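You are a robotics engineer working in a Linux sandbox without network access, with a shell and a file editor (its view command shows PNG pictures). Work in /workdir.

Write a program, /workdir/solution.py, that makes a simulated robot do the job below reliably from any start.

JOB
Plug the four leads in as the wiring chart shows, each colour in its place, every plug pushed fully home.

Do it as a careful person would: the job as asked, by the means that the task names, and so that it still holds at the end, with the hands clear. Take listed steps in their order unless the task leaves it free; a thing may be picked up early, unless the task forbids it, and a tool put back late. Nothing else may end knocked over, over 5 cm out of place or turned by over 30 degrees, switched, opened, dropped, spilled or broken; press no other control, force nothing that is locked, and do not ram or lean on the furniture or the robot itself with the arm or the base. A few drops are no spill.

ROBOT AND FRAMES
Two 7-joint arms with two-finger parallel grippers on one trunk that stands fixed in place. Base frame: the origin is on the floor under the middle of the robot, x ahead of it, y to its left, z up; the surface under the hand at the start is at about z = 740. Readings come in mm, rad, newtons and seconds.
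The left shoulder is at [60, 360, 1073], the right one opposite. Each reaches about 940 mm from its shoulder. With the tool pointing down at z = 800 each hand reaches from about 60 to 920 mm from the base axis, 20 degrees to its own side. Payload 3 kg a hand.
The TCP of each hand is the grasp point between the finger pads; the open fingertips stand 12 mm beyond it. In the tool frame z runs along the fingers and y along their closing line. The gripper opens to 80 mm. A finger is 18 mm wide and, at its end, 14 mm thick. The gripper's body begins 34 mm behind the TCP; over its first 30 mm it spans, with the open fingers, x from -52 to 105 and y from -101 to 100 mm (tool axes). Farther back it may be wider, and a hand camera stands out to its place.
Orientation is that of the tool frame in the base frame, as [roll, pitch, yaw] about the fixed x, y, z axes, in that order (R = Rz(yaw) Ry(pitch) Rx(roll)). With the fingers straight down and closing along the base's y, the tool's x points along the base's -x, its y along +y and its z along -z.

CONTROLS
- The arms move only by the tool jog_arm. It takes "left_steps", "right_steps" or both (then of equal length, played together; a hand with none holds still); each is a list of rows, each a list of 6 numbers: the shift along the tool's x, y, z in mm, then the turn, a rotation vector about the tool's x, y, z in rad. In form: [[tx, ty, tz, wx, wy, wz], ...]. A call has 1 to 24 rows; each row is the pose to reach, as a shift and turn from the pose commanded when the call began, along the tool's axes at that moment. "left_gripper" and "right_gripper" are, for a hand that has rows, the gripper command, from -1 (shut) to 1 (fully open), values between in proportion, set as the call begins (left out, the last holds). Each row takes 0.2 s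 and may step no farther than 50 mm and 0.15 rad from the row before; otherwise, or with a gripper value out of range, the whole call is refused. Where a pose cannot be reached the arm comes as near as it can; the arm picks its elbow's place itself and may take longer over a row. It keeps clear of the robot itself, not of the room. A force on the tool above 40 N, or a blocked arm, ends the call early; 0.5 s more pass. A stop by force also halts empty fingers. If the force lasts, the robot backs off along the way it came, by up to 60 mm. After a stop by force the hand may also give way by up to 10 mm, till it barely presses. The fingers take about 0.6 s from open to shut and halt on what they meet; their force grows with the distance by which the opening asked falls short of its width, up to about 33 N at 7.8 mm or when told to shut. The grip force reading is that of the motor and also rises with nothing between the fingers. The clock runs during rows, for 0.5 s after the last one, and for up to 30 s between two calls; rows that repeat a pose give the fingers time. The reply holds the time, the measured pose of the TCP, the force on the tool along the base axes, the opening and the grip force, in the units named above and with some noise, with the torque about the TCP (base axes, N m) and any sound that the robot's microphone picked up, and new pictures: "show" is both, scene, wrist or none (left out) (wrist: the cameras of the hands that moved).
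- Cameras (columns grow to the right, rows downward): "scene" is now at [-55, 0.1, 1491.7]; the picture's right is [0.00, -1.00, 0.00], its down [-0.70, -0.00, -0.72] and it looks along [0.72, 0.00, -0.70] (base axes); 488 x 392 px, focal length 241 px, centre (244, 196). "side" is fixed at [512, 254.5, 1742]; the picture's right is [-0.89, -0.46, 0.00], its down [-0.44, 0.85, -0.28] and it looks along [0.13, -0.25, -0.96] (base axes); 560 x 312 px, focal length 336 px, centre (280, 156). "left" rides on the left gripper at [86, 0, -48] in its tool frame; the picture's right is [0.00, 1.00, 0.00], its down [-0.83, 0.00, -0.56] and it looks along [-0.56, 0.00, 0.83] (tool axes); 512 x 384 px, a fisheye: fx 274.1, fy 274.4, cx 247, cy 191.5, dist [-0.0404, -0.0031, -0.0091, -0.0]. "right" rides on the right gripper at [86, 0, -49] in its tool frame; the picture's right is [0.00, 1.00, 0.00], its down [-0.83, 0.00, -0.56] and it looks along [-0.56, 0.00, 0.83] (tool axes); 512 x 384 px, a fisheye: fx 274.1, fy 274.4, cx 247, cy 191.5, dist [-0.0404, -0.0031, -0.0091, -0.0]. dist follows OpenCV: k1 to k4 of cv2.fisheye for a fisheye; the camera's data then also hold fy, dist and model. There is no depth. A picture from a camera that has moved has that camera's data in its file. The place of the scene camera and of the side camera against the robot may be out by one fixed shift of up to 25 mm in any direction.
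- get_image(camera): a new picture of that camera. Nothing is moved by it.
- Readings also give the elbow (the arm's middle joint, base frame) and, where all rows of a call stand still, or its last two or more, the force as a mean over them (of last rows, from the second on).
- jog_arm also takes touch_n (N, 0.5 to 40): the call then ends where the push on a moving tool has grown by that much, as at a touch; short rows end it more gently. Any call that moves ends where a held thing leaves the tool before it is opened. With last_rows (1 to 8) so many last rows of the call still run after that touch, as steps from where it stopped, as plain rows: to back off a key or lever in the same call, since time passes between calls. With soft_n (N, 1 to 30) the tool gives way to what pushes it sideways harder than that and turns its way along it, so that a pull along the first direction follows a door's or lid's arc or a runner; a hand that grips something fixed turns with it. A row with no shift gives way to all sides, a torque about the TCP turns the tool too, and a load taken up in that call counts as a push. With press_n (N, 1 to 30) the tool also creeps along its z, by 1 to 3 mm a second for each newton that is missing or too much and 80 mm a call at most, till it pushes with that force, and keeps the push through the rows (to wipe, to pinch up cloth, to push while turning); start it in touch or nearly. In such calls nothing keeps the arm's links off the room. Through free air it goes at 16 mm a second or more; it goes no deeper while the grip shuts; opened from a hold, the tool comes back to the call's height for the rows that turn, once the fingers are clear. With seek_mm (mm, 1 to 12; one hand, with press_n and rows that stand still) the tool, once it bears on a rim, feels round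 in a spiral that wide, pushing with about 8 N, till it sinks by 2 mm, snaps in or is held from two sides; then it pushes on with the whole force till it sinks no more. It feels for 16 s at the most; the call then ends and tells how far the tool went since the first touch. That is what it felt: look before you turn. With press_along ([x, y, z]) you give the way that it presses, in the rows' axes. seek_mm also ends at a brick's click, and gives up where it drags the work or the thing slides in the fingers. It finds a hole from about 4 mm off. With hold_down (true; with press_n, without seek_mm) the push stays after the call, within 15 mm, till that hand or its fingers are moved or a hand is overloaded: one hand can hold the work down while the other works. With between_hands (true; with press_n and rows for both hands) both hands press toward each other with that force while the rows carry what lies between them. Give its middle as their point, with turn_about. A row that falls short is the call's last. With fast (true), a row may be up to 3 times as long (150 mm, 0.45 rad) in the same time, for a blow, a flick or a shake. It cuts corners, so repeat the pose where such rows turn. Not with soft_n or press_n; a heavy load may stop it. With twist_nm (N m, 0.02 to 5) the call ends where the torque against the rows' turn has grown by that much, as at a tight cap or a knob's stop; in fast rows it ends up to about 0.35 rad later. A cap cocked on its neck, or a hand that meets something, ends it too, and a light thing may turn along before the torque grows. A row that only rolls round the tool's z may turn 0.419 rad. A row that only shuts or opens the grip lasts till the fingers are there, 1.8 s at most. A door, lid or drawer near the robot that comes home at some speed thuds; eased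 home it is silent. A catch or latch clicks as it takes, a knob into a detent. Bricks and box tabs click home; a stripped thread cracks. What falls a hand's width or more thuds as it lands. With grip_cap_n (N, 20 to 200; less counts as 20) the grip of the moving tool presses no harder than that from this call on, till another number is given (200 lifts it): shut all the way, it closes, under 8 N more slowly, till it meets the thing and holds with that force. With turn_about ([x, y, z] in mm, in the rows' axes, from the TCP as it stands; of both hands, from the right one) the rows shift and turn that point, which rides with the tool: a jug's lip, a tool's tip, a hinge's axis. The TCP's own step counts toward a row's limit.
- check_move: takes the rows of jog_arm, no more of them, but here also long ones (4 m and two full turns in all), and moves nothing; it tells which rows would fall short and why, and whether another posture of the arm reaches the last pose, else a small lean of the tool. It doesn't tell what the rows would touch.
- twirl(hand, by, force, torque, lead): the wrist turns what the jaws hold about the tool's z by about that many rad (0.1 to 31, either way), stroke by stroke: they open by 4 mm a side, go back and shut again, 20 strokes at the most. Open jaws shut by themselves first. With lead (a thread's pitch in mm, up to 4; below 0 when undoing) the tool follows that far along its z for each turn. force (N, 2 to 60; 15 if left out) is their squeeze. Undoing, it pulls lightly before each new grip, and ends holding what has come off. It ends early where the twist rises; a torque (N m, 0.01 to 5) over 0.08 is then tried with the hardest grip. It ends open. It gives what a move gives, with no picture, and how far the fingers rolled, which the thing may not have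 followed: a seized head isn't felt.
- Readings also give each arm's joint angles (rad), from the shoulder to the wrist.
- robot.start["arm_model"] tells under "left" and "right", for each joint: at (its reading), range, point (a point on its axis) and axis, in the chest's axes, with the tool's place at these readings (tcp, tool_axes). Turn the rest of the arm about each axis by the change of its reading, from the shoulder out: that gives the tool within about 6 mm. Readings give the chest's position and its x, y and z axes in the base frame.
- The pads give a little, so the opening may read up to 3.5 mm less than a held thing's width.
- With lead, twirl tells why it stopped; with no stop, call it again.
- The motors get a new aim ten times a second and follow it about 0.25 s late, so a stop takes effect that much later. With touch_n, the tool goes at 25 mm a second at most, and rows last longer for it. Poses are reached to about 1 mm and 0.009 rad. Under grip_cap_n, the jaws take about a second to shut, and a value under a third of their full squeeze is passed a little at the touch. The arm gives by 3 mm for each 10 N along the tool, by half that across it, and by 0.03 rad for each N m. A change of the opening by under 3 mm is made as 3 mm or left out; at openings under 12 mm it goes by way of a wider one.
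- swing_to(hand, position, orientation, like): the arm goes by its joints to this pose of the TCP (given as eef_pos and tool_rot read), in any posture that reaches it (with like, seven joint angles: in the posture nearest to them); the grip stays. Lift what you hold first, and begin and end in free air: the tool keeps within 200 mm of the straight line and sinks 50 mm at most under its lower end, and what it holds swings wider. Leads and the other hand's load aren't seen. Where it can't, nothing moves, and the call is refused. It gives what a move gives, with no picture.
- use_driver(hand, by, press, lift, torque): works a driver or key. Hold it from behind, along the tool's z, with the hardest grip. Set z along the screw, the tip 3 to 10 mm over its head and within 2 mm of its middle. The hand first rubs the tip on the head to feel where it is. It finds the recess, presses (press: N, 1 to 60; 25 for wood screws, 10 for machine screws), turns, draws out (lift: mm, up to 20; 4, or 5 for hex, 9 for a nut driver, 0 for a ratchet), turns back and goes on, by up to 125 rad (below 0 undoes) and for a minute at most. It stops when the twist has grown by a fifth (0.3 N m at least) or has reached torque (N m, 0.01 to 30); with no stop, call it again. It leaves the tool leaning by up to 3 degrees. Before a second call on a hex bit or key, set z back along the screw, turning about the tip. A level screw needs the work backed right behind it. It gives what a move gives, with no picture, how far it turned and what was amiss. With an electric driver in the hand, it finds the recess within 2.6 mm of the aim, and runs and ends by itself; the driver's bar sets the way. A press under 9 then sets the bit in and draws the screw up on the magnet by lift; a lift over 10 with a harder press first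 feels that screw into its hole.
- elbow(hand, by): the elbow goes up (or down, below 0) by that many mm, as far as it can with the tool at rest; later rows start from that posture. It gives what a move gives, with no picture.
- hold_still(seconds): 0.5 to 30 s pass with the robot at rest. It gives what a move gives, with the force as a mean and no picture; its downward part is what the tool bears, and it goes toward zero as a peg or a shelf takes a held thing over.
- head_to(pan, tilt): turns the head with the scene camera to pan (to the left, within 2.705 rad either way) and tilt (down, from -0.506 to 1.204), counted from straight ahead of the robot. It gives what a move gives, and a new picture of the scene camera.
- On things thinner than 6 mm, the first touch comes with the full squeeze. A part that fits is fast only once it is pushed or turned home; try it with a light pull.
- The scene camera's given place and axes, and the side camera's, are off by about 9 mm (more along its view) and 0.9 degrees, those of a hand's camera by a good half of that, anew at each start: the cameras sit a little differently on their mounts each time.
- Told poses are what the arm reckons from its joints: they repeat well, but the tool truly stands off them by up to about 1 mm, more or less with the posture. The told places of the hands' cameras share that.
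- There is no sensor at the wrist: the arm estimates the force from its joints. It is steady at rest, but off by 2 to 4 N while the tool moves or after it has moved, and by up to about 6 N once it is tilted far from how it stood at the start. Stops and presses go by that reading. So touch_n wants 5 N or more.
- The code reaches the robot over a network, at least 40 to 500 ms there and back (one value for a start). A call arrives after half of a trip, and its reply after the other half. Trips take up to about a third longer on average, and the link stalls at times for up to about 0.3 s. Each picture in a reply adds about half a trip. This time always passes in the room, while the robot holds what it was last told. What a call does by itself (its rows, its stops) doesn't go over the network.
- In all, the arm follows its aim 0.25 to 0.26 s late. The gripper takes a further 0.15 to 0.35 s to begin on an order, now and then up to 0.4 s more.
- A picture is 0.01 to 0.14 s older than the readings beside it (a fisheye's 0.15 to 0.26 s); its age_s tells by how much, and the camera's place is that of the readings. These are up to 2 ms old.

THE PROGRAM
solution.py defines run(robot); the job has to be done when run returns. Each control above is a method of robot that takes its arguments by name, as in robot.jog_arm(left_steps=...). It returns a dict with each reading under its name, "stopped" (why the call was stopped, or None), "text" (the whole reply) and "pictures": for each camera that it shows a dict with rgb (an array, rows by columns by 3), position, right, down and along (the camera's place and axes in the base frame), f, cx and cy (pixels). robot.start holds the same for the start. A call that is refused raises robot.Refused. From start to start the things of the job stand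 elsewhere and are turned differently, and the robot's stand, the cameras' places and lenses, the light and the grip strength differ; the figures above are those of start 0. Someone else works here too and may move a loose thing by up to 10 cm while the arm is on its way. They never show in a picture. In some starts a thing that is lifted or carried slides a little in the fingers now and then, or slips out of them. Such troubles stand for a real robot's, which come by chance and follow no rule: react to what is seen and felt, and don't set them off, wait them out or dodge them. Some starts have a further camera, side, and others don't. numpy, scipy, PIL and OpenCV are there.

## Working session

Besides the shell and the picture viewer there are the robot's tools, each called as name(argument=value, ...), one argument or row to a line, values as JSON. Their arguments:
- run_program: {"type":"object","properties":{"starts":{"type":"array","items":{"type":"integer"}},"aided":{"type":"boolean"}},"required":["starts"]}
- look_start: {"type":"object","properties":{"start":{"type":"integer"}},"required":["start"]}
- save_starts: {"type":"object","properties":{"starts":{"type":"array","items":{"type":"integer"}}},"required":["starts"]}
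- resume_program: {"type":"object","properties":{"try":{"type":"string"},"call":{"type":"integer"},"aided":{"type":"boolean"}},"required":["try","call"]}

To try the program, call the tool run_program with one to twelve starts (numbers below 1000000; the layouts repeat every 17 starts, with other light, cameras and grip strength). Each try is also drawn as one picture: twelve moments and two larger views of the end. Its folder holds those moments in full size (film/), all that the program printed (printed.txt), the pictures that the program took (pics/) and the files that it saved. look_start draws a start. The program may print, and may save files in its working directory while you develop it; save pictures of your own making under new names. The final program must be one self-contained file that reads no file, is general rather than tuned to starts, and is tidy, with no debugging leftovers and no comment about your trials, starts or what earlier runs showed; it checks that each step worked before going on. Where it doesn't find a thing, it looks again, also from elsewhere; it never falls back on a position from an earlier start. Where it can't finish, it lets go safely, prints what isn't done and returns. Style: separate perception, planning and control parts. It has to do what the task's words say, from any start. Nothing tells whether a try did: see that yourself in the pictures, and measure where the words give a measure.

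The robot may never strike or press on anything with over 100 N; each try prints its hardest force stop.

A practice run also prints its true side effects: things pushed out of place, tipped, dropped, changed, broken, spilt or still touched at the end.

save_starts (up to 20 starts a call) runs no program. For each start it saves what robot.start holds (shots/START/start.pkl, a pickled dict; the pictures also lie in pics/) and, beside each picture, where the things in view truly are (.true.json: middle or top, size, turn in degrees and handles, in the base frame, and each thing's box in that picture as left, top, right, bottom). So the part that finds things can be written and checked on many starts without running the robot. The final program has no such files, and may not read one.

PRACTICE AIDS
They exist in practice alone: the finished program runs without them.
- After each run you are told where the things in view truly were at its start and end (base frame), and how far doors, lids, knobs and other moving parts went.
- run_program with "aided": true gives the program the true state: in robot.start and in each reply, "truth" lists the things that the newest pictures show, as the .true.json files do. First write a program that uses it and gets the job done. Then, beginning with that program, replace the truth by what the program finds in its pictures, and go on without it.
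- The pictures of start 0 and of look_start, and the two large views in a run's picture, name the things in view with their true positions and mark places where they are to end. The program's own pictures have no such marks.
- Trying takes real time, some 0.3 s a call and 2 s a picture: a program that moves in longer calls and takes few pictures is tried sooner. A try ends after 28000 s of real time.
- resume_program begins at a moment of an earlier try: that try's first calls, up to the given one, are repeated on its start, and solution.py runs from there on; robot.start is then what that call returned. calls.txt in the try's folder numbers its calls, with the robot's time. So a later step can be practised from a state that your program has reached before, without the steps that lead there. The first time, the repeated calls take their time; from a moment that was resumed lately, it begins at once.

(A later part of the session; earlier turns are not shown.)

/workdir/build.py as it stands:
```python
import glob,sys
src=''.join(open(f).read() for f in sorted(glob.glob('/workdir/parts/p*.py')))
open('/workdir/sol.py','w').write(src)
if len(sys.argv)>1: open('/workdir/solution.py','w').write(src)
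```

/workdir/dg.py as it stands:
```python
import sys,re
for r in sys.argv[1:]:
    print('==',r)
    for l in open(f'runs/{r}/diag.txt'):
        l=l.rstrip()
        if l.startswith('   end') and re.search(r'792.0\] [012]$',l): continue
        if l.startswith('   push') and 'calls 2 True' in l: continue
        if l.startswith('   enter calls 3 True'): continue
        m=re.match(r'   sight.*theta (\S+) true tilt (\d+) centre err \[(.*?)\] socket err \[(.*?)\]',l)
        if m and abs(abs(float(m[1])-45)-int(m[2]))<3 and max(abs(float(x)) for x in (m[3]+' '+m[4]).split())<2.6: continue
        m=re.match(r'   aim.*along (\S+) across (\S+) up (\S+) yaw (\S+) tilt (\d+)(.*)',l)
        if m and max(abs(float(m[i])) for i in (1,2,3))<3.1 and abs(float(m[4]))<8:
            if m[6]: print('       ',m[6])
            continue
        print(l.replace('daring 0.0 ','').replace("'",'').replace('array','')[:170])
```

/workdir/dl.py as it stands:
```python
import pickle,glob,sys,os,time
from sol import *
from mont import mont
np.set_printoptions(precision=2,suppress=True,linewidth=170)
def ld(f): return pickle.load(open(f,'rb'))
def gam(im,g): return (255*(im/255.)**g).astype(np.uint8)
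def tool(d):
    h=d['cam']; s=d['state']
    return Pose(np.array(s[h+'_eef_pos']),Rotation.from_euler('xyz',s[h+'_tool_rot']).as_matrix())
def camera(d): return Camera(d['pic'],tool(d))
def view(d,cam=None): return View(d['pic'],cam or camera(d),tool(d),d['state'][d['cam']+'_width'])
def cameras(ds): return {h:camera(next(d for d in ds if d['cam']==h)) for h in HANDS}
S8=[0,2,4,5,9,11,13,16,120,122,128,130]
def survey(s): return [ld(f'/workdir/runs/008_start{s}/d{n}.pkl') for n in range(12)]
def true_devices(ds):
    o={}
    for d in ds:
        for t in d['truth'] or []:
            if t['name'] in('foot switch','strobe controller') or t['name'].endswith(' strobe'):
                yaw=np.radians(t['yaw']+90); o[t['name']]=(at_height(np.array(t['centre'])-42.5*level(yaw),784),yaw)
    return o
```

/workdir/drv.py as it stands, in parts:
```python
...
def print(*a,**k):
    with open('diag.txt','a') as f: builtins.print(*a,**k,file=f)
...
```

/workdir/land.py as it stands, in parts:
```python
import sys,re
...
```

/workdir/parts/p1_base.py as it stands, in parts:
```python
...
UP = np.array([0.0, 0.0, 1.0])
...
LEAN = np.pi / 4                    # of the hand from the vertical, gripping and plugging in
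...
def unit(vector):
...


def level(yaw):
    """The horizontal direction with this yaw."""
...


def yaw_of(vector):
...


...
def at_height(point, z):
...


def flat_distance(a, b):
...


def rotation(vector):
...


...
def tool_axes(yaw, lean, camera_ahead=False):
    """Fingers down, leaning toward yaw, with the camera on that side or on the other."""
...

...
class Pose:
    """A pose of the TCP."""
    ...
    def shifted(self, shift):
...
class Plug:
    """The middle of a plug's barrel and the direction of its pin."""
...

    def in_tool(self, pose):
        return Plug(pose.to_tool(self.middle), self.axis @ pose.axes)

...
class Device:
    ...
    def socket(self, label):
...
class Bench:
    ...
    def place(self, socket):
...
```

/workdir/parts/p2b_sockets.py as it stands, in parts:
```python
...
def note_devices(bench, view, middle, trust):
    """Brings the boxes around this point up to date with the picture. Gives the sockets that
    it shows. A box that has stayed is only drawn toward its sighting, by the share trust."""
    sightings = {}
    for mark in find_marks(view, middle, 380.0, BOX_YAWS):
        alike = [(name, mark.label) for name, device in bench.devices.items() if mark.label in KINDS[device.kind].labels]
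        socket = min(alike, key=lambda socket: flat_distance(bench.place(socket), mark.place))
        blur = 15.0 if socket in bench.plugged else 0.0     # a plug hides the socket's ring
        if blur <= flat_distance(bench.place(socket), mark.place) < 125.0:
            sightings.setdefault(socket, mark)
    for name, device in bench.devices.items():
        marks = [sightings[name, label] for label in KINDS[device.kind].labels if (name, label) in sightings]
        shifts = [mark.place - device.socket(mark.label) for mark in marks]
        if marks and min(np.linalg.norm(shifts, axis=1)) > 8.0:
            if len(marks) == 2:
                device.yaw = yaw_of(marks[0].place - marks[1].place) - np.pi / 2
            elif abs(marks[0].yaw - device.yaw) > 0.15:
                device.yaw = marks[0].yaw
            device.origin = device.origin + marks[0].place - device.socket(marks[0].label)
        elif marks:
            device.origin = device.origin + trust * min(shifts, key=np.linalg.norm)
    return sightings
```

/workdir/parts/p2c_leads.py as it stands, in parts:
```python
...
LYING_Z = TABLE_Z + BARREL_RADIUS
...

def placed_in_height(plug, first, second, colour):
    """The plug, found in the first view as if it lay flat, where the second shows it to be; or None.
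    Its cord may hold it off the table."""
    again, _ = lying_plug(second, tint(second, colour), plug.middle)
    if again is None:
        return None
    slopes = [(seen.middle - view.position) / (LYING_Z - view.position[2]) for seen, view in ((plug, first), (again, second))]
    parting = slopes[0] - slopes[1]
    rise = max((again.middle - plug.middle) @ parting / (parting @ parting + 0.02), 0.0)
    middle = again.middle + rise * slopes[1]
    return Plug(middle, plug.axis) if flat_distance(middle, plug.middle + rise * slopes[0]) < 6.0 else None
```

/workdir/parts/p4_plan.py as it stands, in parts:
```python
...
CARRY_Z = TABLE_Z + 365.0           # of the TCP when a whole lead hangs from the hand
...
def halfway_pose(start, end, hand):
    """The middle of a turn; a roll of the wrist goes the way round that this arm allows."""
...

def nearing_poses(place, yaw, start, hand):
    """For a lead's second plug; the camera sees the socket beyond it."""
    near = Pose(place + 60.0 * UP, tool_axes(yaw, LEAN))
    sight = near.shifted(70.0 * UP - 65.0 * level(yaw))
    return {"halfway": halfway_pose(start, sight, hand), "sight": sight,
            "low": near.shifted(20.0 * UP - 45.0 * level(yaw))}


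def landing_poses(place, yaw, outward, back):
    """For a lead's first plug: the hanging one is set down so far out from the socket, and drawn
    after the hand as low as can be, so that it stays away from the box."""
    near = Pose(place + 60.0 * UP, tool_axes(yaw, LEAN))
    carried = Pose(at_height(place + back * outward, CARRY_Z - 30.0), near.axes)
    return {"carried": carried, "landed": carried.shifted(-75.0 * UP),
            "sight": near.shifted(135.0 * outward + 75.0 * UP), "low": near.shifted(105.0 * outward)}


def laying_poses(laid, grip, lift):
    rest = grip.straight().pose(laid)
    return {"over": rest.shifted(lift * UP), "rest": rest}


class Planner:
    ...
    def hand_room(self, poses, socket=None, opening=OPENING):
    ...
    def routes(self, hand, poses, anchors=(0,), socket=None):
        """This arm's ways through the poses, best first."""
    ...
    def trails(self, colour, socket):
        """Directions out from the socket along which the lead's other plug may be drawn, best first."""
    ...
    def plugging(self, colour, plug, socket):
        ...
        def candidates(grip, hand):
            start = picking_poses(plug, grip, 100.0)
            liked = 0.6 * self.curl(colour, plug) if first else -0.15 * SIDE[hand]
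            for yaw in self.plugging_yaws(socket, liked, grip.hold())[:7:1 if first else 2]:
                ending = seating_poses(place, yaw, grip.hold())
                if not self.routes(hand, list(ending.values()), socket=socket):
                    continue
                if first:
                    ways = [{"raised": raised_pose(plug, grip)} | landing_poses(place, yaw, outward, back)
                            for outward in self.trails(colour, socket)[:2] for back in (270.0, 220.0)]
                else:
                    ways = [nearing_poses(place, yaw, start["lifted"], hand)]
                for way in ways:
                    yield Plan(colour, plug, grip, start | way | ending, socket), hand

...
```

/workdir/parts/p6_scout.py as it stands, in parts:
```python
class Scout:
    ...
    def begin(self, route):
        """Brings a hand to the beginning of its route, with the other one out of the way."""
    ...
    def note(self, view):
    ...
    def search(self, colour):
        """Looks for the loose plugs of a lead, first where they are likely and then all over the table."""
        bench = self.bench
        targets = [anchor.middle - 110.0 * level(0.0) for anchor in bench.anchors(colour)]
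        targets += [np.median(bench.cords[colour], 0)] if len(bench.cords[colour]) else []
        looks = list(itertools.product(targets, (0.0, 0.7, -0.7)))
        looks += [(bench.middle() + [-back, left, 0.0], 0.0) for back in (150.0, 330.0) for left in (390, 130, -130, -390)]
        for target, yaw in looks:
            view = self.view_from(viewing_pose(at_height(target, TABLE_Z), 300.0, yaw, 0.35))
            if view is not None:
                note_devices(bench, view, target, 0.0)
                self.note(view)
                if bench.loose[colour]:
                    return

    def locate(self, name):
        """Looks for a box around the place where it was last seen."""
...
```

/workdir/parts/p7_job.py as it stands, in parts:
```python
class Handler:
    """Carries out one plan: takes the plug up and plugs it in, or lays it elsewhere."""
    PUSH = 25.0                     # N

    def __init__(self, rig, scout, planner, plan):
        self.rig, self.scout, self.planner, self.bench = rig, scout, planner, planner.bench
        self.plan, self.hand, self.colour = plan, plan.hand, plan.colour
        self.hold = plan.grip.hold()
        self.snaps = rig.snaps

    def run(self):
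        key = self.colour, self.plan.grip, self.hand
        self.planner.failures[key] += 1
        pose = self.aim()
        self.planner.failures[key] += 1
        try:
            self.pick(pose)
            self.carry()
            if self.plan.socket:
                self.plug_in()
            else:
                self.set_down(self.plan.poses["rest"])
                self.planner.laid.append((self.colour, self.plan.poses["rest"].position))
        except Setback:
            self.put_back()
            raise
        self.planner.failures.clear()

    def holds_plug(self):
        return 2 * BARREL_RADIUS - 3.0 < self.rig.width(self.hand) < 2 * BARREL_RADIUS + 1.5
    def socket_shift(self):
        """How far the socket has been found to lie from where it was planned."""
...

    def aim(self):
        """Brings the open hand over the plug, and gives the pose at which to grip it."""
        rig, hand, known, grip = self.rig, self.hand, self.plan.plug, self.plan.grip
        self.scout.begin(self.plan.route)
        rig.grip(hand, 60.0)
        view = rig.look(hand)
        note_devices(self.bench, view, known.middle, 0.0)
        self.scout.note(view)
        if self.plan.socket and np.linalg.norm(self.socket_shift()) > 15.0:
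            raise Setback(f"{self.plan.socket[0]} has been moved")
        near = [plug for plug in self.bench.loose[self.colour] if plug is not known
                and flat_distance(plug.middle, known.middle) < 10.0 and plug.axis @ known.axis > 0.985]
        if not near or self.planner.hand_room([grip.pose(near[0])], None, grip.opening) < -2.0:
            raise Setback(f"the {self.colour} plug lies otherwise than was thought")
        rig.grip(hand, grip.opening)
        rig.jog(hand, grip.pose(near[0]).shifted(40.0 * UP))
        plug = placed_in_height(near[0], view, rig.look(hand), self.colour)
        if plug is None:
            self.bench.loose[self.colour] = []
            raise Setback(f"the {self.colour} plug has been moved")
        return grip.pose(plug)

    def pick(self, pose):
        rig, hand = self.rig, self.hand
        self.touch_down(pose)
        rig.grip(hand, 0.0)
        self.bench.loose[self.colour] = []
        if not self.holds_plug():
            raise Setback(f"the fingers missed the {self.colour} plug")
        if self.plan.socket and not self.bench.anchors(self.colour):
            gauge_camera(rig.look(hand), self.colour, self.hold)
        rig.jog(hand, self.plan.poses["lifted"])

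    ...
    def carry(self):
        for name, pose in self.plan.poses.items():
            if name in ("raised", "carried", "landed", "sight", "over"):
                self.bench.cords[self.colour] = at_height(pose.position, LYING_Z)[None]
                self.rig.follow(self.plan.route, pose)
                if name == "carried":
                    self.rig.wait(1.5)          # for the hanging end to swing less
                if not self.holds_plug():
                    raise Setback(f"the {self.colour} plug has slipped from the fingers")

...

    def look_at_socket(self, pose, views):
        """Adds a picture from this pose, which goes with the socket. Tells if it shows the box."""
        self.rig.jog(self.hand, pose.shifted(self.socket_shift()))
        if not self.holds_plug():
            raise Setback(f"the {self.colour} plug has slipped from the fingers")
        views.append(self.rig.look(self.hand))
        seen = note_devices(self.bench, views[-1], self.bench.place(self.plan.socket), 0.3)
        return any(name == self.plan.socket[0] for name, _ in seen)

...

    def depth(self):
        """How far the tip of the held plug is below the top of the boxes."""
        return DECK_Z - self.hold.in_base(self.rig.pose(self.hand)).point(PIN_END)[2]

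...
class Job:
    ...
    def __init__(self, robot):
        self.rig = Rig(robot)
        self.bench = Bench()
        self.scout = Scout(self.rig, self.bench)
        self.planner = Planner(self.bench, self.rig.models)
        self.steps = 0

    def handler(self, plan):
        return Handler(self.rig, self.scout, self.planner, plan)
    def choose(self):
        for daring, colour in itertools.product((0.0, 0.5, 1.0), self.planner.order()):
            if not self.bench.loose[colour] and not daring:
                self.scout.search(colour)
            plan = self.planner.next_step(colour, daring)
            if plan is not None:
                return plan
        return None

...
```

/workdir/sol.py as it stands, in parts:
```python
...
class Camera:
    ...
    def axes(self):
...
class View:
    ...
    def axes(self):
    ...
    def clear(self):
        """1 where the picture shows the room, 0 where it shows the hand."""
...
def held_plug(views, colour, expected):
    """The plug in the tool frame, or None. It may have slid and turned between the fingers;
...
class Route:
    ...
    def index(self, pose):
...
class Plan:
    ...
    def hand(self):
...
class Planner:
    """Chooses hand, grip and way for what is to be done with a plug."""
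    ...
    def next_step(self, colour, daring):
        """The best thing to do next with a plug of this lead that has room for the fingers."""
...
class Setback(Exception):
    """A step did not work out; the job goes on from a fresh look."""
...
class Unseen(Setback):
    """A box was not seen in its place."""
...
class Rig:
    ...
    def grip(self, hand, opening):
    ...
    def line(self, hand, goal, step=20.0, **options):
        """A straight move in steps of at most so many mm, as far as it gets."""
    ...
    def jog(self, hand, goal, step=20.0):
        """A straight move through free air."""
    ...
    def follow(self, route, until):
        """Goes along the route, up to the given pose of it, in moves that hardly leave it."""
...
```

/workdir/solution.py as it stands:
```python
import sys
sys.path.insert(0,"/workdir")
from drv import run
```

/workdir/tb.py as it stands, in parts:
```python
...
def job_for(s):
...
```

View /workdir/v/a.png

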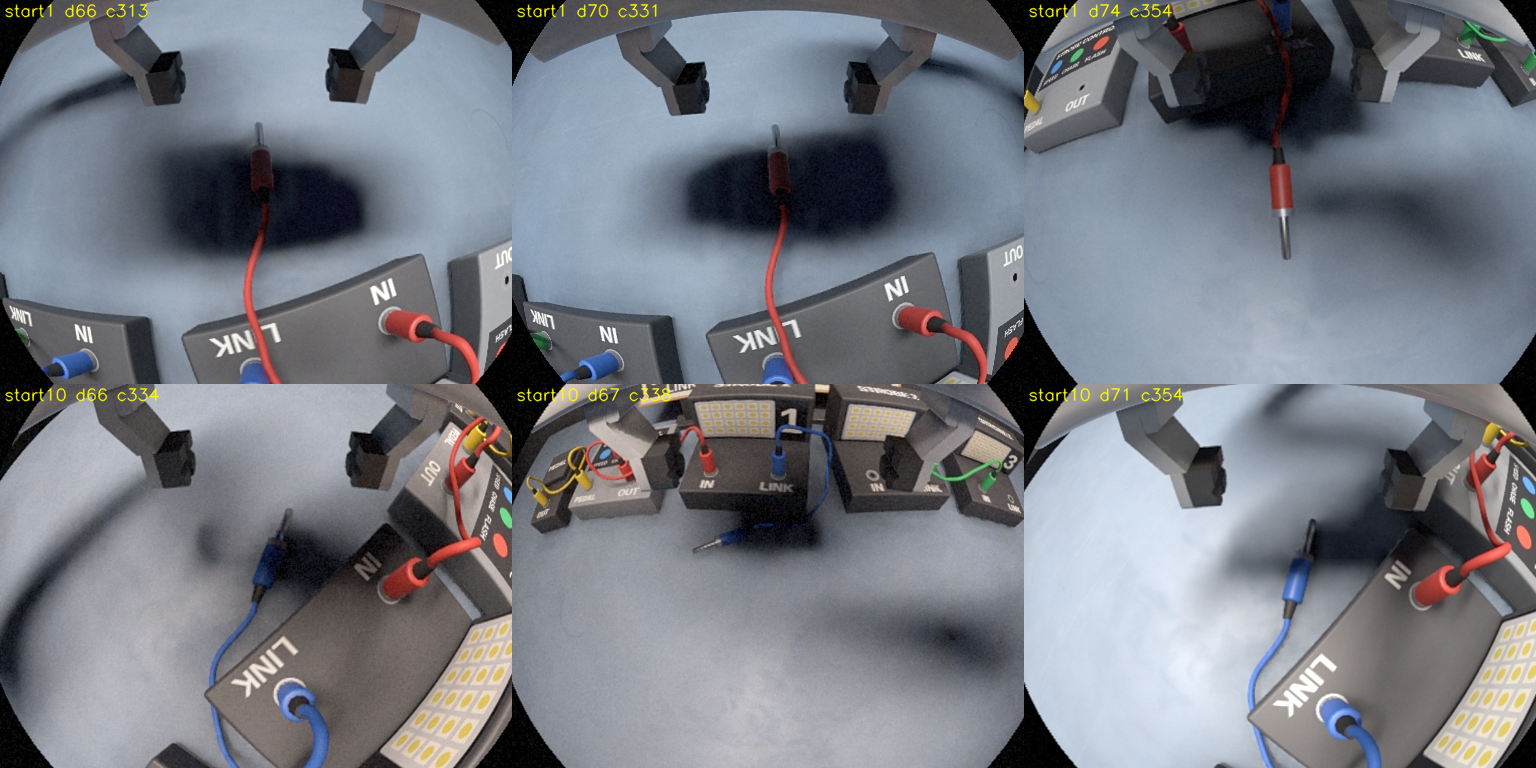

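```bash
cd /workdir && cp -r parts parts_021 && python3 - <<'E'
def sub(f,a,b):
    s=open(f).read(); assert s.count(a)==1,(f,a,s.count(a)); open(f,'w').write(s.replace(a,b))
def cut(f,a,b,new):
    s=open(f).read(); i=s.index(a); j=s.index(b,i) if b else len(s); open(f,'w').write(s[:i]+new+s[j:])
f='parts/p2c_leads.py'
cut(f,'def placed_in_height',None,'''def placed_in_height(sightings):
    """The plug that has been seen, as if it lay flat, in pairs of a plug and an eye; or None if
    these disagree. Its cord may hold it off the table."""
    (first, _), (last, _) = sightings[0], sightings[-1]
    slopes = [(plug.middle - eye) / (LYING_Z - eye[2]) for plug, eye in (sightings[0], sightings[-1])]
    parting = slopes[0] - slopes[1]
    rise = max((last.middle - first.middle) @ parting / (parting @ parting + 0.003), 0.0)
    middle = first.middle + rise * slopes[0]
    return Plug(middle, first.axis) if rise < 30.0 and flat_distance(middle, last.middle + rise * slopes[1]) < 6.0 else None
''')
f='parts/p2b_sockets.py'
sub(f,'''        if blur <= flat_distance(bench.place(socket), mark.place) < 125.0:
''','''        steep = unit(view.position - mark.place)[2] > 0.3
        if steep and blur <= flat_distance(bench.place(socket), mark.place) < 125.0:
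''')
f='parts/p4_plan.py'
cut(f,'def nearing_poses','def laying_poses','''def nearing_poses(place, yaw, start, hand):
    """For a lead's second plug; the camera sees the socket beyond it."""
    near = Pose(place + 60.0 * UP, tool_axes(yaw, LEAN))
    sight = near.shifted(70.0 * UP - 65.0 * level(yaw))
    return {"halfway": halfway_pose(start, sight, hand), "sight": sight,
            "nearer": near.shifted(50.0 * UP - 57.0 * level(yaw)), "nearest": near.shifted(30.0 * UP - 49.0 * level(yaw))}


def landing_poses(place, yaw, outward, back):
    """For a lead's first plug: the hanging one is set down so far out from the socket, and drawn
    after the hand as low as can be, so that it stays away from the box."""
    near = Pose(place + 60.0 * UP, tool_axes(yaw, LEAN))
    landed = near.shifted(back * outward)
    return {"carried": Pose(at_height(landed.position, CARRY_Z - 30.0), near.axes), "sight": landed.shifted(120.0 * UP),
            "nearer": landed, "nearest": near.shifted(90.0 * outward)}


''')
sub(f,'''for outward in self.trails(colour, socket)[:2] for back in (270.0, 220.0)]''','''for back in (210.0, 170.0) for outward in self.trails(colour, socket)[:2]]''')
f='parts/p7_job.py'
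cut(f,'    def aim(self):','    def pick(self','''    def sightings(self):
        """Looks at the plug from around the route's beginning, where the hand's shadow may hide
        it, until it has been seen twice. Gives pairs of the plug and the eye."""
        look, known, seen = self.plan.poses["look"], self.plan.plug, []
        for shift in self.PEEKS:
            pose = look.shifted(rotation(yaw_of(look.axes[:, 0]) * UP) @ shift)
            if len(seen) < 2 and self.planner.routes(self.hand, [look, pose]):
                if any(shift):
                    self.rig.line(self.hand, pose, step=30.0)
                view, old = self.rig.look(self.hand), self.bench.loose[self.colour]
                note_devices(self.bench, view, known.middle, 0.0)
                self.scout.note(view)
                seen += [(plug, view.position) for plug in self.bench.loose[self.colour]
                         if not any(plug is other for other in old) and plug.is_like(known)][:1]
        return seen

    def aim(self):
        """Brings the open hand over the plug, and gives the pose at which to grip it."""
        plan, loose = self.plan, self.bench.loose
        self.scout.begin(plan.route)
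        self.rig.grip(self.hand, 80.0)
        seen = self.sightings()
        plug = placed_in_height(seen) if seen else None
        loose[self.colour] = [other for other in loose[self.colour] if not other.is_like(plan.plug)] + [plug] * bool(plug)
        if plug is None:
            raise Setback(f"the {self.colour} plug has been moved")
        if plan.socket and np.linalg.norm(self.socket_shift()) > 15.0:
            raise Setback(f"{plan.socket[0]} has been moved")
        pose = plan.grip.pose(plug)
        if self.planner.hand_room([pose], None, plan.grip.opening) < -2.0:
            raise Setback(f"the {self.colour} plug lies otherwise than was thought")
        self.rig.follow(plan.route, plan.poses["look"])
        self.rig.grip(self.hand, plan.grip.opening)
        self.rig.jog(self.hand, pose.shifted(50.0 * UP))
        return pose

''')
sub(f,'''    PUSH = 25.0                     # N
''','''    PUSH = 25.0                     # N
    # Shifts of the hand for looking at a plug: toward the camera's side, sideways, up.
    PEEKS = ((0, 0, 0), (-35, 55, 35), (45, 0, 60), (-35, -55, 35), (-70, 0, 90))
''')
sub(f,'''        self.rig.follow(plan.route, plan.poses["look"])
''','')
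sub(f,'''("raised", "carried", "landed", "sight", "over")''','''("raised", "carried", "landed", "sight", "over")''')
cut(f,'    def look_at_socket','    def depth','''    def look_at_socket(self, views, trust):
        """Adds a picture of the held plug. Tells whether it shows the socket's box."""
        if not self.holds_plug():
            raise Setback(f"the {self.colour} plug has slipped from the fingers")
        views.append(self.rig.look(self.hand))
        seen = note_devices(self.bench, views[-1], self.bench.place(self.plan.socket), trust)
        return any(name == self.plan.socket[0] for name, _ in seen)

    def sight(self):
        """Finds where the socket is and how the plug sits in the fingers."""
        poses, views = self.plan.poses, []
        for shift in ((0, 0, 0), (-20, 35, 15), (-20, -35, 15), (-40, 0, 50)):
            self.rig.jog(self.hand, poses["sight"].shifted(self.socket_shift() + shift))
            if self.look_at_socket(views, 0.4):
                break
        else:
            raise Unseen(self.plan.socket[0])
        if np.linalg.norm(self.socket_shift()) > 25.0:
            raise Setback(f"{self.plan.socket[0]} has been moved")
        for name in ("nearer", "nearest"):
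            self.rig.follow(self.plan.route, poses[name])
            self.look_at_socket(views, 0.25)
        hold = held_plug(views[-3:], self.colour, self.plan.grip.hold())
        if hold is None:
            raise Setback(f"the {self.colour} plug does not sit well in the fingers")
        self.hold = hold

''')
sub(f,'''            if not self.bench.loose[colour] and not daring:
                self.scout.search(colour)
''','''            if not self.bench.loose[colour] and colour not in self.missing and not self.scout.search(colour):
                self.missing.add(colour)
''')
sub(f,'''        self.steps = 0
''','''        self.steps = 0
        self.missing = set()        # the colours that have been looked for in vain
''')
sub(f,'''            self.planner.failures.clear()
            for colour''','''            self.planner.failures.clear()
            self.missing.clear()
            for colour''')
f='parts/p6_scout.py'
sub(f,'''                if bench.loose[colour]:
                    return
''','''                if bench.loose[colour]:
                    return True
        return False
''')
f='parts/p1_base.py'
sub(f,'''    def in_tool(self, pose):''','''    def is_like(self, other):
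        """Whether the two may be one plug, seen from different sides."""
        return flat_distance(self.middle, other.middle) < 22.0 and self.axis @ other.axis > 0.94

    def in_tool(self, pose):''')
E
python3 build.py; cat t_plan.py use_drv.sh
```

```text
from tb import *
for s in map(int,sys.argv[1:]):
    j=job_for(s); b=j.bench; P=Planner(b,j.rig.models); print(s)
    for c in ('GREEN','BLUE','YELLOW','RED'):
        for k in range(5):
            if not b.open_ends(c): break
            t=time.time(); p=P.next_step(c,0)
            if p is None: print('   NONE',c,[round(P.finger_room(c,q)) for q in b.loose[c]],'t %.1f'%(time.time()-t)); break
            last=list(p.poses.values())[-1]
            print('  ',c,p.socket or p.grip,p.hand,'cost %.1f'%p.route.cost,'yaw %.2f'%yaw_of(last.axes[:,2]),last.position[:2].round(),'t %.1f'%(time.time()-t))
            b.cords[c]=np.zeros((0,3))
            if p.socket:
                b.plugged.add(p.socket); pl=b.place(p.socket)
                if 'landed' in p.poses:
                    d=unit(at_height(p.poses['landed'].position-pl,0)); b.loose[c]=[Plug(at_height(pl+100*d,747),d)]
                else: b.loose[c]=[]
            else: b.loose[c]=[p.grip.hold().in_base(p.poses['rest'])]
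cd /workdir && python3 build.py && printf 'import sys\nsys.path.insert(0,"/workdir")\nfrom drv import run\n' > solution.py && python3 -c "import drv"
```

```bash
cd /workdir && python3 - <<'E'
def sub(f,a,b):
    s=open(f).read(); assert s.count(a)==1,(f,a,s.count(a)); open(f,'w').write(s.replace(a,b))
sub('parts/p7_job.py','''        self.rig.grip(self.hand, plan.grip.opening)
        self.rig.jog(self.hand, pose.shifted(50.0 * UP))
''','''        self.rig.jog(self.hand, plan.poses["look"], step=30.0)
        self.rig.grip(self.hand, plan.grip.opening)
        self.rig.jog(self.hand, pose.shifted(40.0 * UP))
''')
E
python3 build.py; cat > t_plan.py <<'E'
from tb import *
for s in map(int,sys.argv[1:]):
    j=job_for(s); b=j.bench; P=Planner(b,j.rig.models); o=[]
    for c in ('GREEN','BLUE','YELLOW','RED'):
        t=time.time(); p=P.next_step(c,0)
        if p is None: o.append(f'{c[0]} NONE'); continue
        last=list(p.poses.values())[-1]
        o.append(f"{c[0]} {p.hand[0]} "+(f"back {flat_distance(p.poses['nearer'].position,b.place(p.socket)):.0f}" if p.socket else 'MOVE')+f" c{p.route.cost:.1f} y{yaw_of(last.axes[:,2]):.2f} l{p.grip.lean:.2f} t{time.time()-t:.0f}")
    print(s,' | '.join(o),flush=True)
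E
(python3 t_plan.py 0 2 4 5 9 11 > o1.txt & python3 t_plan.py 13 16 120 122 128 130 > o2.txt; wait); cat o1.txt o2.txt
```

```text
0 G r back 170 c4.0 y-0.00 l0.79 t1 | B l back 170 c2.5 y-0.00 l0.79 t2 | Y l back 210 c3.8 y0.45 l0.79 t0 | R r back 170 c2.7 y0.45 l0.79 t5
2 G r back 170 c3.1 y-0.00 l0.79 t1 | B r back 210 c1.4 y0.45 l0.79 t4 | Y l back 210 c1.2 y-0.60 l0.79 t0 | R r back 170 c3.7 y-0.00 l0.79 t2
4 G r back 170 c2.5 y0.60 l0.79 t0 | B l back 170 c3.1 y-0.30 l0.79 t2 | Y l back 170 c3.4 y-0.60 l0.79 t0 | R l back 170 c2.2 y-0.15 l0.79 t17
5 G r back 210 c1.8 y0.30 l0.79 t0 | B l back 210 c2.9 y-0.60 l0.79 t0 | Y l back 210 c1.3 y-0.60 l0.79 t0 | R r back 210 c1.4 y0.60 l0.79 t6
9 G r back 170 c1.9 y0.15 l0.79 t2 | B l back 170 c2.5 y0.15 l0.65 t10 | Y l back 170 c3.2 y0.30 l0.79 t1 | R l back 170 c2.0 y-0.00 l0.79 t9
11 G r back 210 c1.1 y0.60 l0.79 t0 | B l back 170 c2.2 y0.15 l0.65 t6 | Y l back 210 c1.8 y-0.15 l0.79 t2 | R l back 210 c2.6 y-0.15 l0.79 t4
13 G r back 210 c1.1 y0.60 l0.79 t0 | B NONE | Y l back 210 c2.9 y-0.60 l0.79 t0 | R l back 170 c2.4 y0.15 l0.79 t3
16 G r back 170 c1.6 y0.15 l0.79 t1 | B l back 210 c1.2 y-0.45 l0.79 t0 | Y l back 170 c3.1 y0.45 l0.79 t1 | R l back 210 c2.9 y-0.60 l0.79 t0
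120 G r back 210 c2.7 y0.45 l0.79 t0 | B l back 210 c2.8 y-0.45 l0.79 t0 | Y l back 210 c2.6 y-0.60 l0.79 t0 | R l back 170 c2.1 y-0.15 l0.79 t17
122 G r back 170 c3.0 y-0.00 l0.79 t1 | B l back 170 c2.4 y-0.30 l0.79 t2 | Y l back 210 c2.0 y-0.60 l0.79 t0 | R r back 210 c1.2 y0.60 l0.79 t3
128 G r back 170 c1.9 y0.15 l0.79 t1 | B l back 170 c2.5 y0.15 l0.65 t10 | Y l back 170 c3.2 y0.30 l0.79 t1 | R l back 170 c2.0 y-0.00 l0.79 t12
130 G r back 210 c1.1 y0.60 l0.79 t0 | B l back 210 c1.5 y-0.60 l0.79 t0 | Y l back 210 c1.8 y-0.15 l0.79 t2 | R l back 210 c2.6 y-0.15 l0.79 t4
```

```bash
cd /workdir && bash use_drv.sh
```

```text
(no output)
```

run_program(
  starts=[0,2,4,9,13,11],
  aided=true,
)

```text
start 0: the program ran to its end; ended at 210 s after 119 calls; force stops 0; side effects: none; picture: runs/022_start0/film.png
truly, at the start (base frame, mm): yellow lead middle [558.0, 45.0, 743.0]; yellow plug middle [658.0, 97.0, 747.0], turned -94.0 degrees; yellow plug middle [649.0, -23.0, 747.0], turned -94.0 degrees; red lead middle [585.0, -362.0, 743.0]; red plug middle [672.0, -290.0, 747.0], turned -82.0 degrees; red plug middle [688.0, -409.0, 747.0], turned -82.0 degrees; blue lead middle [593.0, 311.0, 743.0]; blue plug middle [706.0, 320.0, 747.0], turned -117.0 degrees; blue plug middle [651.0, 214.0, 747.0], turned -117.0 degrees; green lead middle [552.0, -101.0, 743.0]; green plug middle [662.0, -76.0, 747.0], turned -109.0 degrees; green plug middle [623.0, -189.0, 747.0], turned -109.0 degrees; second strobe middle [859.0, -212.0, 799.0], turned -86.0 degrees; first strobe middle [841.0, -26.0, 799.0], turned -101.0 degrees; strobe controller middle [864.0, 167.0, 762.0], turned -98.0 degrees; third strobe middle [861.0, -399.0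, 799.0], turned -98.0 degrees
truly, at the end (base frame, mm): yellow lead middle [558.0, 45.0, 743.0]; yellow plug middle [658.0, 97.0, 747.0], turned -94.0 degrees; yellow plug middle [649.0, -23.0, 747.0], turned -94.0 degrees; red lead middle [585.0, -362.0, 743.0]; red plug middle [672.0, -290.0, 747.0], turned -82.0 degrees; red plug middle [688.0, -409.0, 747.0], turned -82.0 degrees; blue lead middle [593.0, 311.0, 743.0]; blue plug middle [706.0, 320.0, 747.0], turned -117.0 degrees; blue plug middle [651.0, 214.0, 747.0], turned -117.0 degrees; green lead middle [552.0, -101.0, 743.0]; green plug middle [662.0, -76.0, 747.0], turned -109.0 degrees; green plug middle [623.0, -189.0, 747.0], turned -109.0 degrees
Not done: no lead is plugged in, for the chart could not be read
DONE 0 t 209.7 calls 118 pics 36

start 2: the program ran to its end; ended at 696 s after 396 calls; force stops 2, the hardest at 47 N; side effects: none; picture: runs/022_start2/film.png
truly, at the start (base frame, mm): yellow lead middle [534.0, 0.0, 743.0]; yellow plug middle [617.0, 76.0, 747.0], turned -79.0 degrees; yellow plug middle [639.0, -42.0, 747.0], turned -79.0 degrees; red lead middle [538.0, -414.0, 743.0]; red plug middle [621.0, -338.0, 747.0], turned -79.0 degrees; red plug middle [643.0, -456.0, 747.0], turned -79.0 degrees; blue lead middle [505.0, 251.0, 743.0]; blue plug middle [613.0, 284.0, 747.0], turned -105.0 degrees; blue plug middle [582.0, 168.0, 747.0], turned -105.0 degrees; green lead middle [475.0, -182.0, 743.0]; green plug middle [515.0, -76.0, 747.0], turned -53.0 degrees; green plug middle [588.0, -172.0, 747.0], turned -53.0 degrees; second strobe middle [802.0, -215.0, 799.0], turned -90.0 degrees; strobe controller middle [788.0, 168.0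, 762.0], turned -88.0 degrees; third strobe middle [816.0, -409.0, 799.0], turned -122.0 degrees; first strobe middle [814.0, -33.0, 799.0], turned -101.0 degrees
truly, at the end (base frame, mm): yellow lead middle [757.0, 247.0, 878.0]; yellow plug middle [795.0, 304.0, 792.0], turned 89.0 degrees; yellow plug middle [744.0, 206.0, 792.0], turned -85.0 degrees; red lead middle [757.0, 98.0, 832.0]; red plug middle [747.0, 126.0, 792.0], turned 128.0 degrees; red plug middle [779.0, 14.0, 792.0], turned 28.0 degrees; blue lead middle [749.0, -90.0, 827.0]; blue plug middle [764.0, -64.0, 792.0], turned 117.0 degrees; blue plug middle [760.0, -174.0, 792.0], turned 74.0 degrees; green lead middle [738.0, -195.0, 799.0]; green plug middle [714.0, -271.0, 747.0], turned 8.0 degrees; green plug middle [760.0, -254.0, 792.0], turned 88.0 degrees; second strobe middle [803.0, -215.0, 799.0], turned -90.0 degrees; third strobe middle [816.0, -409.0, 799.0], turned -122.0 degrees; first strobe middle [814.0, -33.0, 799.0], turned -101.0 degrees
Setback: no plug can be taken
Setback: no plug can be taken
Setback: no plug can be taken
STOP no plug can be taken
DONE 7 t 694.6 calls 395 pics 82

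start 4: the program ran to its end; ended at 505 s after 322 calls; force stops 0; side effects: none; picture: runs/022_start4/film.png
truly, at the start (base frame, mm): yellow lead middle [451.0, 165.0, 743.0]; yellow plug middle [563.0, 157.0, 747.0], turned -126.0 degrees; yellow plug middle [493.0, 60.0, 747.0], turned -126.0 degrees; red lead middle [440.0, -388.0, 743.0]; red plug middle [505.0, -296.0, 747.0], turned -68.0 degrees; red plug middle [551.0, -407.0, 747.0], turned -68.0 degrees; blue lead middle [476.0, 362.0, 743.0]; blue plug middle [589.0, 358.0, 747.0], turned -124.0 degrees; blue plug middle [522.0, 258.0, 747.0], turned -124.0 degrees; green lead middle [411.0, -131.0, 743.0]; green plug middle [504.0, -65.0, 747.0], turned -87.0 degrees; green plug middle [511.0, -185.0, 747.0], turned -87.0 degrees; second strobe middle [745.0, -171.0, 799.0], turned -86.0 degrees; first strobe middle [745.0, 16.0, 799.0], turned -96.0 degrees; third strobe middle [778.0, -348.0, 799.0], turned -89.0 degrees; foot switch middle [732.0, 358.0, 768.0], turned -92.0 degrees
truly, at the end (base frame, mm): yellow lead middle [703.0, 298.0, 888.0]; yellow plug middle [719.0, 259.0, 792.0], turned 145.0 degrees; yellow plug middle [690.0, 359.0, 792.0], turned 52.0 degrees; red lead middle [693.0, 116.0, 802.0]; red plug middle [725.0, 179.0, 792.0], turned 75.0 degrees; red plug middle [677.0, 190.0, 747.0], turned -176.0 degrees; blue lead middle [697.0, -53.0, 789.0]; blue plug middle [698.0, -19.0, 792.0], turned 69.0 degrees; blue plug middle [647.0, 43.0, 747.0], turned -166.0 degrees; green lead middle [712.0, -234.0, 829.0]; green plug middle [706.0, -214.0, 792.0], turned 123.0 degrees; green plug middle [735.0, -308.0, 792.0], turned 33.0 degrees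; strobe controller middle [765.0, 222.0, 762.0], turned -86.0 degrees; first strobe middle [745.0, 16.0, 799.0], turned -96.0 degrees; foot switch middle [732.0, 358.0, 768.0], turned -92.0 degrees; wiring chart middle [934.0, 22.0, 882.0], turned -89.0 degrees
Setback: no plug can be taken
Setback: no plug can be taken
Setback: no plug can be taken
STOP no plug can be taken
DONE 6 t 503.6 calls 321 pics 71

start 9: the program ran to its end; ended at 712 s after 418 calls; force stops 0; side effects: none; picture: runs/022_start9/film.png
truly, at the start (base frame, mm): yellow lead middle [513.0, 220.0, 743.0]; yellow plug middle [621.0, 254.0, 747.0], turned -105.0 degrees; yellow plug middle [591.0, 137.0, 747.0], turned -105.0 degrees; red lead middle [501.0, -242.0, 743.0]; red plug middle [574.0, -156.0, 747.0], turned -73.0 degrees; red plug middle [610.0, -270.0, 747.0], turned -73.0 degrees; blue lead middle [549.0, 495.0, 743.0]; blue plug middle [662.0, 502.0, 747.0], turned -119.0 degrees; blue plug middle [605.0, 397.0, 747.0], turned -119.0 degrees; green lead middle [440.0, 2.0, 743.0]; green plug middle [537.0, 61.0, 747.0], turned -91.0 degrees; green plug middle [535.0, -59.0, 747.0], turned -91.0 degrees; strobe controller middle [756.0, 319.0, 762.0], turned -86.0 degrees; first strobe middle [745.0, 123.0, 799.0], turned -92.0 degrees; foot switch middle [796.0, 462.0, 768.0], turned -93.0 degrees; second strobe middle [780.0, -54.0, 799.0], turned -88.0 degrees
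truly, at the end (base frame, mm): yellow lead middle [738.0, 396.0, 873.0]; yellow plug middle [753.0, 465.0, 792.0], turned 107.0 degrees; yellow plug middle [711.0, 356.0, 792.0], turned -86.0 degrees; red lead middle [689.0, 221.0, 800.0]; red plug middle [717.0, 276.0, 792.0], turned 93.0 degrees; red plug middle [677.0, 304.0, 747.0], turned 178.0 degrees; blue lead middle [718.0, 24.0, 888.0]; blue plug middle [735.0, -17.0, 792.0], turned 160.0 degrees; blue plug middle [701.0, 85.0, 792.0], turned 49.0 degrees; green lead middle [727.0, -18.0, 804.0]; green plug middle [695.0, -73.0, 747.0], turned -8.0 degrees; green plug middle [739.0, -97.0, 792.0], turned 106.0 degrees; strobe controller middle [756.0, 319.0, 762.0], turned -86.0 degrees; first strobe middle [745.0, 123.0, 799.0], turned -92.0 degrees; foot switch middle [796.0, 462.0, 768.0], turned -93.0 degrees; wiring chart middle [943.0, 110.0, 882.0], turned -90.0 degrees
Setback: no plug can be taken
Setback: no plug can be taken
Setback: no plug can be taken
STOP no plug can be taken
DONE 6 t 710.4 calls 417 pics 119

start 13: the program ran to its end; ended at 969 s after 503 calls; force stops 0; side effects: none; picture: runs/022_start13/film.png
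truly, at the start (base frame, mm): yellow lead middle [482.0, 270.0, 743.0]; yellow plug middle [595.0, 265.0, 747.0], turned -125.0 degrees; yellow plug middle [526.0, 166.0, 747.0], turned -125.0 degrees; red lead middle [468.0, -173.0, 743.0]; red plug middle [572.0, -130.0, 747.0], turned -99.0 degrees; red plug middle [553.0, -248.0, 747.0], turned -99.0 degrees; blue lead middle [469.0, 419.0, 743.0]; blue plug middle [576.0, 455.0, 747.0], turned -103.0 degrees; blue plug middle [548.0, 339.0, 747.0], turned -103.0 degrees; green lead middle [447.0, -25.0, 743.0]; green plug middle [501.0, 75.0, 747.0], turned -60.0 degrees; green plug middle [560.0, -30.0, 747.0], turned -60.0 degrees; second strobe middle [742.0, -65.0, 799.0], turned -91.0 degrees; third strobe middle [786.0, -240.0, 799.0], turned -86.0 degrees; first strobe middle [758.0, 115.0, 799.0], turned -101.0 degrees; strobe controller middle [743.0, 318.0, 762.0], turned -91.0 degrees
truly, at the end (base frame, mm): yellow lead middle [729.0, 392.0, 885.0]; yellow plug middle [701.0, 358.0, 792.0], turned 107.0 degrees; yellow plug middle [728.0, 450.0, 792.0], turned 117.0 degrees; red lead middle [692.0, 217.0, 800.0]; red plug middle [700.0, 279.0, 792.0], turned 101.0 degrees; red plug middle [658.0, 293.0, 747.0], turned -169.0 degrees; blue lead middle [680.0, -5.0, 795.0]; blue plug middle [699.0, -24.0, 792.0], turned 94.0 degrees; blue plug middle [640.0, 123.0, 748.0], turned -174.0 degrees; green lead middle [665.0, -37.0, 804.0]; green plug middle [660.0, -102.0, 747.0], turned 8.0 degrees; green plug middle [698.0, -104.0, 792.0], turned 101.0 degrees; first strobe middle [758.0, 115.0, 799.0], turned -101.0 degrees; second strobe middle [741.0, -65.0, 799.0], turned -91.0 degrees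; strobe controller middle [743.0, 318.0, 762.0], turned -91.0 degrees; wiring chart middle [938.0, 105.0, 882.0], turned -88.0 degrees
Setback: the fingers missed the BLUE plug
Setback: no plug can be taken
Setback: the fingers missed the BLUE plug
Setback: no plug can be taken
Setback: the fingers missed the BLUE plug
STOP the fingers missed the BLUE plug
DONE 5 t 967.9 calls 502 pics 139

start 11: the program ran to its end; ended at 209 s after 112 calls; force stops 0; side effects: none; picture: runs/022_start11/film.png
truly, at the start (base frame, mm): yellow lead middle [558.0, 213.0, 743.0]; yellow plug middle [665.0, 250.0, 747.0], turned -103.0 degrees; yellow plug middle [638.0, 133.0, 747.0], turned -103.0 degrees; red lead middle [612.0, -306.0, 743.0]; red plug middle [671.0, -210.0, 747.0], turned -64.0 degrees; red plug middle [724.0, -318.0, 747.0], turned -64.0 degrees; blue lead middle [644.0, 478.0, 743.0]; blue plug middle [731.0, 550.0, 747.0], turned -83.0 degrees; blue plug middle [746.0, 431.0, 747.0], turned -83.0 degrees; green lead middle [603.0, -26.0, 743.0]; green plug middle [714.0, -3.0, 747.0], turned -110.0 degrees; green plug middle [672.0, -116.0, 747.0], turned -110.0 degrees
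truly, at the end (base frame, mm): yellow lead middle [558.0, 213.0, 743.0]; yellow plug middle [665.0, 250.0, 747.0], turned -103.0 degrees; yellow plug middle [638.0, 133.0, 747.0], turned -103.0 degrees; red lead middle [612.0, -306.0, 743.0]; red plug middle [671.0, -210.0, 747.0], turned -64.0 degrees; red plug middle [724.0, -318.0, 747.0], turned -64.0 degrees; blue lead middle [644.0, 478.0, 743.0]; blue plug middle [731.0, 550.0, 747.0], turned -83.0 degrees; blue plug middle [746.0, 431.0, 747.0], turned -83.0 degrees; green lead middle [603.0, -26.0, 743.0]; green plug middle [714.0, -3.0, 747.0], turned -110.0 degrees; green plug middle [672.0, -116.0, 747.0], turned -110.0 degrees
Not done: no lead is plugged in, for the chart could not be read
DONE 0 t 208.3 calls 111 pics 36
```

```bash
cd /workdir && python3 land.py 022_start2 022_start4 022_start9 022_start13; python3 dg.py 022_start13 | cut -c1-150 | head -40
```

```text
start2  GRE STR2L r yaw -0.00  | -106   34 z 22 t42 (A -162   -1) |  -48  -26 z  0 t90 |  -41  -29 z  0 t90 |  -39  -30 z  0 t90 d18
start2  BLU STR1L r yaw  0.45  | -179  155 z 30 t16 (A -178  104) | -182  170 z 14 t60 | -158  145 z  1 t81 | -112  139 z  1 t85 d36
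start2  YEL PEDLO l yaw -0.00  | -142  -34 z 22 t41 (A -202   -1) |  -95   12 z  0 t90 |  -87   14 z  0 t90 |  -81   15 z  0 t90 d54
start2  RED CONLO r yaw  0.60  | -211   42 z 29 t21 (A -202    4) | -210  -18 z  1 t81 | -191  -21 z  1 t81 | -131   -8 z  0 t90 d71
start4  GRE STR2L r yaw  0.60  | -222   -7 z 29 t18 (A -197  -48) | -198  -56 z  1 t82 | -167  -58 z  1 t83 | -106  -38 z  0 t90 d19
start4  BLU STR1L l yaw -0.30  | -102  -34 z 24 t36 (A -162   -3) |  -63   56 z  0 t90 |  -56   61 z  0 t90 |  -51   62 z  0 t90 d36
start4  YEL PEDLO l yaw -0.60  | -178  -27 z 31 t 7 (A -159   39) | -194   64 z  1 t81 | -170   65 z  1 t81 | -109   30 z  0 t90 d44
start4  RED CONLO l yaw -0.15  | -100  -64 z 22 t43 (A -160  -43) |  -55   10 z  0 t90 |  -50   11 z  0 t90 |  -48   11 z  0 t90 d62
start9  GRE STR2L r yaw  0.15  |  -92   87 z 24 t38 (A -159   43) |  -49   52 z  0 t90 |  -43   28 z  0 t90 |  -43   25 z  0 t90 d19
start9  BLU STR1L l yaw -0.60  | -213  -49 z 29 t19 (A -204   -5) | -212   24 z  1 t81 | -193   26 z  1 t81 | -125    8 z  0 t90 d37
start9  YEL PEDLO l yaw  0.30  |  -88   -1 z 21 t45 (A -162    1) |  -25  126 z  1 t82 |  -24  131 z  1 t87 |  -11  124 z  0 t90 d51
start9  RED CONLO l yaw -0.00  |  -87  -53 z 21 t44 (A -156  -42) |  -42   27 z  0 t90 |  -40   28 z  0 t89 |  -40   28 z  0 t90 d69
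start13 BLU STR2I l yaw -0.00  |  -81   34 z 24 t36 (A -159   42) |  -79  145 z  0 t90 |  -76  147 z  0 t88 |  -65  143 z  1 t81 d23
start13 YEL PEDLO l yaw  0.45  | -138   41 z 31 t 6 (A -177   82) | -181   68 z  1 t81 | -137   44 z  1 t81 |  -91   17 z  0 t89 d32
start13 RED CONLO l yaw  0.15  | -102  -39 z 22 t42 (A -162   -1) |  -49    8 z  0 t89 |  -44   14 z  0 t90 |  -42   14 z  0 t90 d50
start13 GRE STR2L r yaw  0.15  |  -95   82 z 23 t39 (A -156   43) |  -38    6 z  0 t89 |  -37    6 z  0 t90 |  -38    2 z  0 t90 d69
== 022_start13
[c44 d16] wiring ok True True
[c44 d16] BLUE lean 0.65 skew 0.00 (STROBE 2, IN) left cost 3.6 yaw -0.00 t 83.9
   push [c81 d22] from 17.0 to 28.5 calls 3 True [-1.2  8.1 18.9]
[c88 d24] YELLOW lean 0.79 skew 0.00 (PEDAL, OUT) left cost 3.8 yaw 0.45 t 191.9
[c130 d33] YELLOW lean -0.30 skew 0.00 (move, False, ([-229.,  -93.])) left cost 0.6 yaw 0.39 t 272.3
         rel [-83.   7.] dir 136
[c153 d36] YELLOW lean 0.79 skew 0.00 (CONTROL, PEDAL) left cost 1.3 yaw -0.30 t 315.3
   aim [c162 d38] err along 0.1 across 0.1 up -7.4 yaw 4 tilt 81 rel [-172.  -77.] dir 166
[c189 d43] RED lean 0.79 skew 0.00 (CONTROL, OUT) left cost 2.4 yaw 0.15 t 380.3
[c254 d62] GREEN lean 0.79 skew 0.00 (STROBE 2, LINK) right cost 2.3 yaw 0.15 t 505.7
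[c322 d80] BLUE lean 0.52 skew -0.50 (STROBE 1, LINK) left cost 1.3 yaw -0.15 daring 1.0 t 639.0
         rel [-63. 132.] dir 95
[c335 d82] Setback: the fingers missed the BLUE plug
[c339 d83] Setback: no plug can be taken
[c408 d111] BLUE lean 0.52 skew -0.50 (STROBE 1, LINK) left cost 1.3 yaw -0.15 daring 1.0 t 798.0
         rel [-61. 134.] dir 92
[c421 d113] Setback: the fingers missed the BLUE plug
[c425 d114] Setback: no plug can be taken
[c470 d133] BLUE lean 0.52 skew -0.50 (STROBE 1, LINK) left cost 1.3 yaw -0.15 daring 1.0 t 908.7
         rel [-61. 135.] dir 92
[c483 d135] Setback: the fingers missed the BLUE plug
[c487 d136] BLUE lean 0.52 skew -0.50 (STROBE 1, LINK) right cost 1.4 yaw 0.15 daring 1.0 t 938.2
         rel [-59. 134.] dir 91
STOP the fingers missed the BLUE plug
heights [2.6, 1.6, 1.6, 1.2, 0.4]
DONE 5 t 967.9 calls 502 pics 139
```

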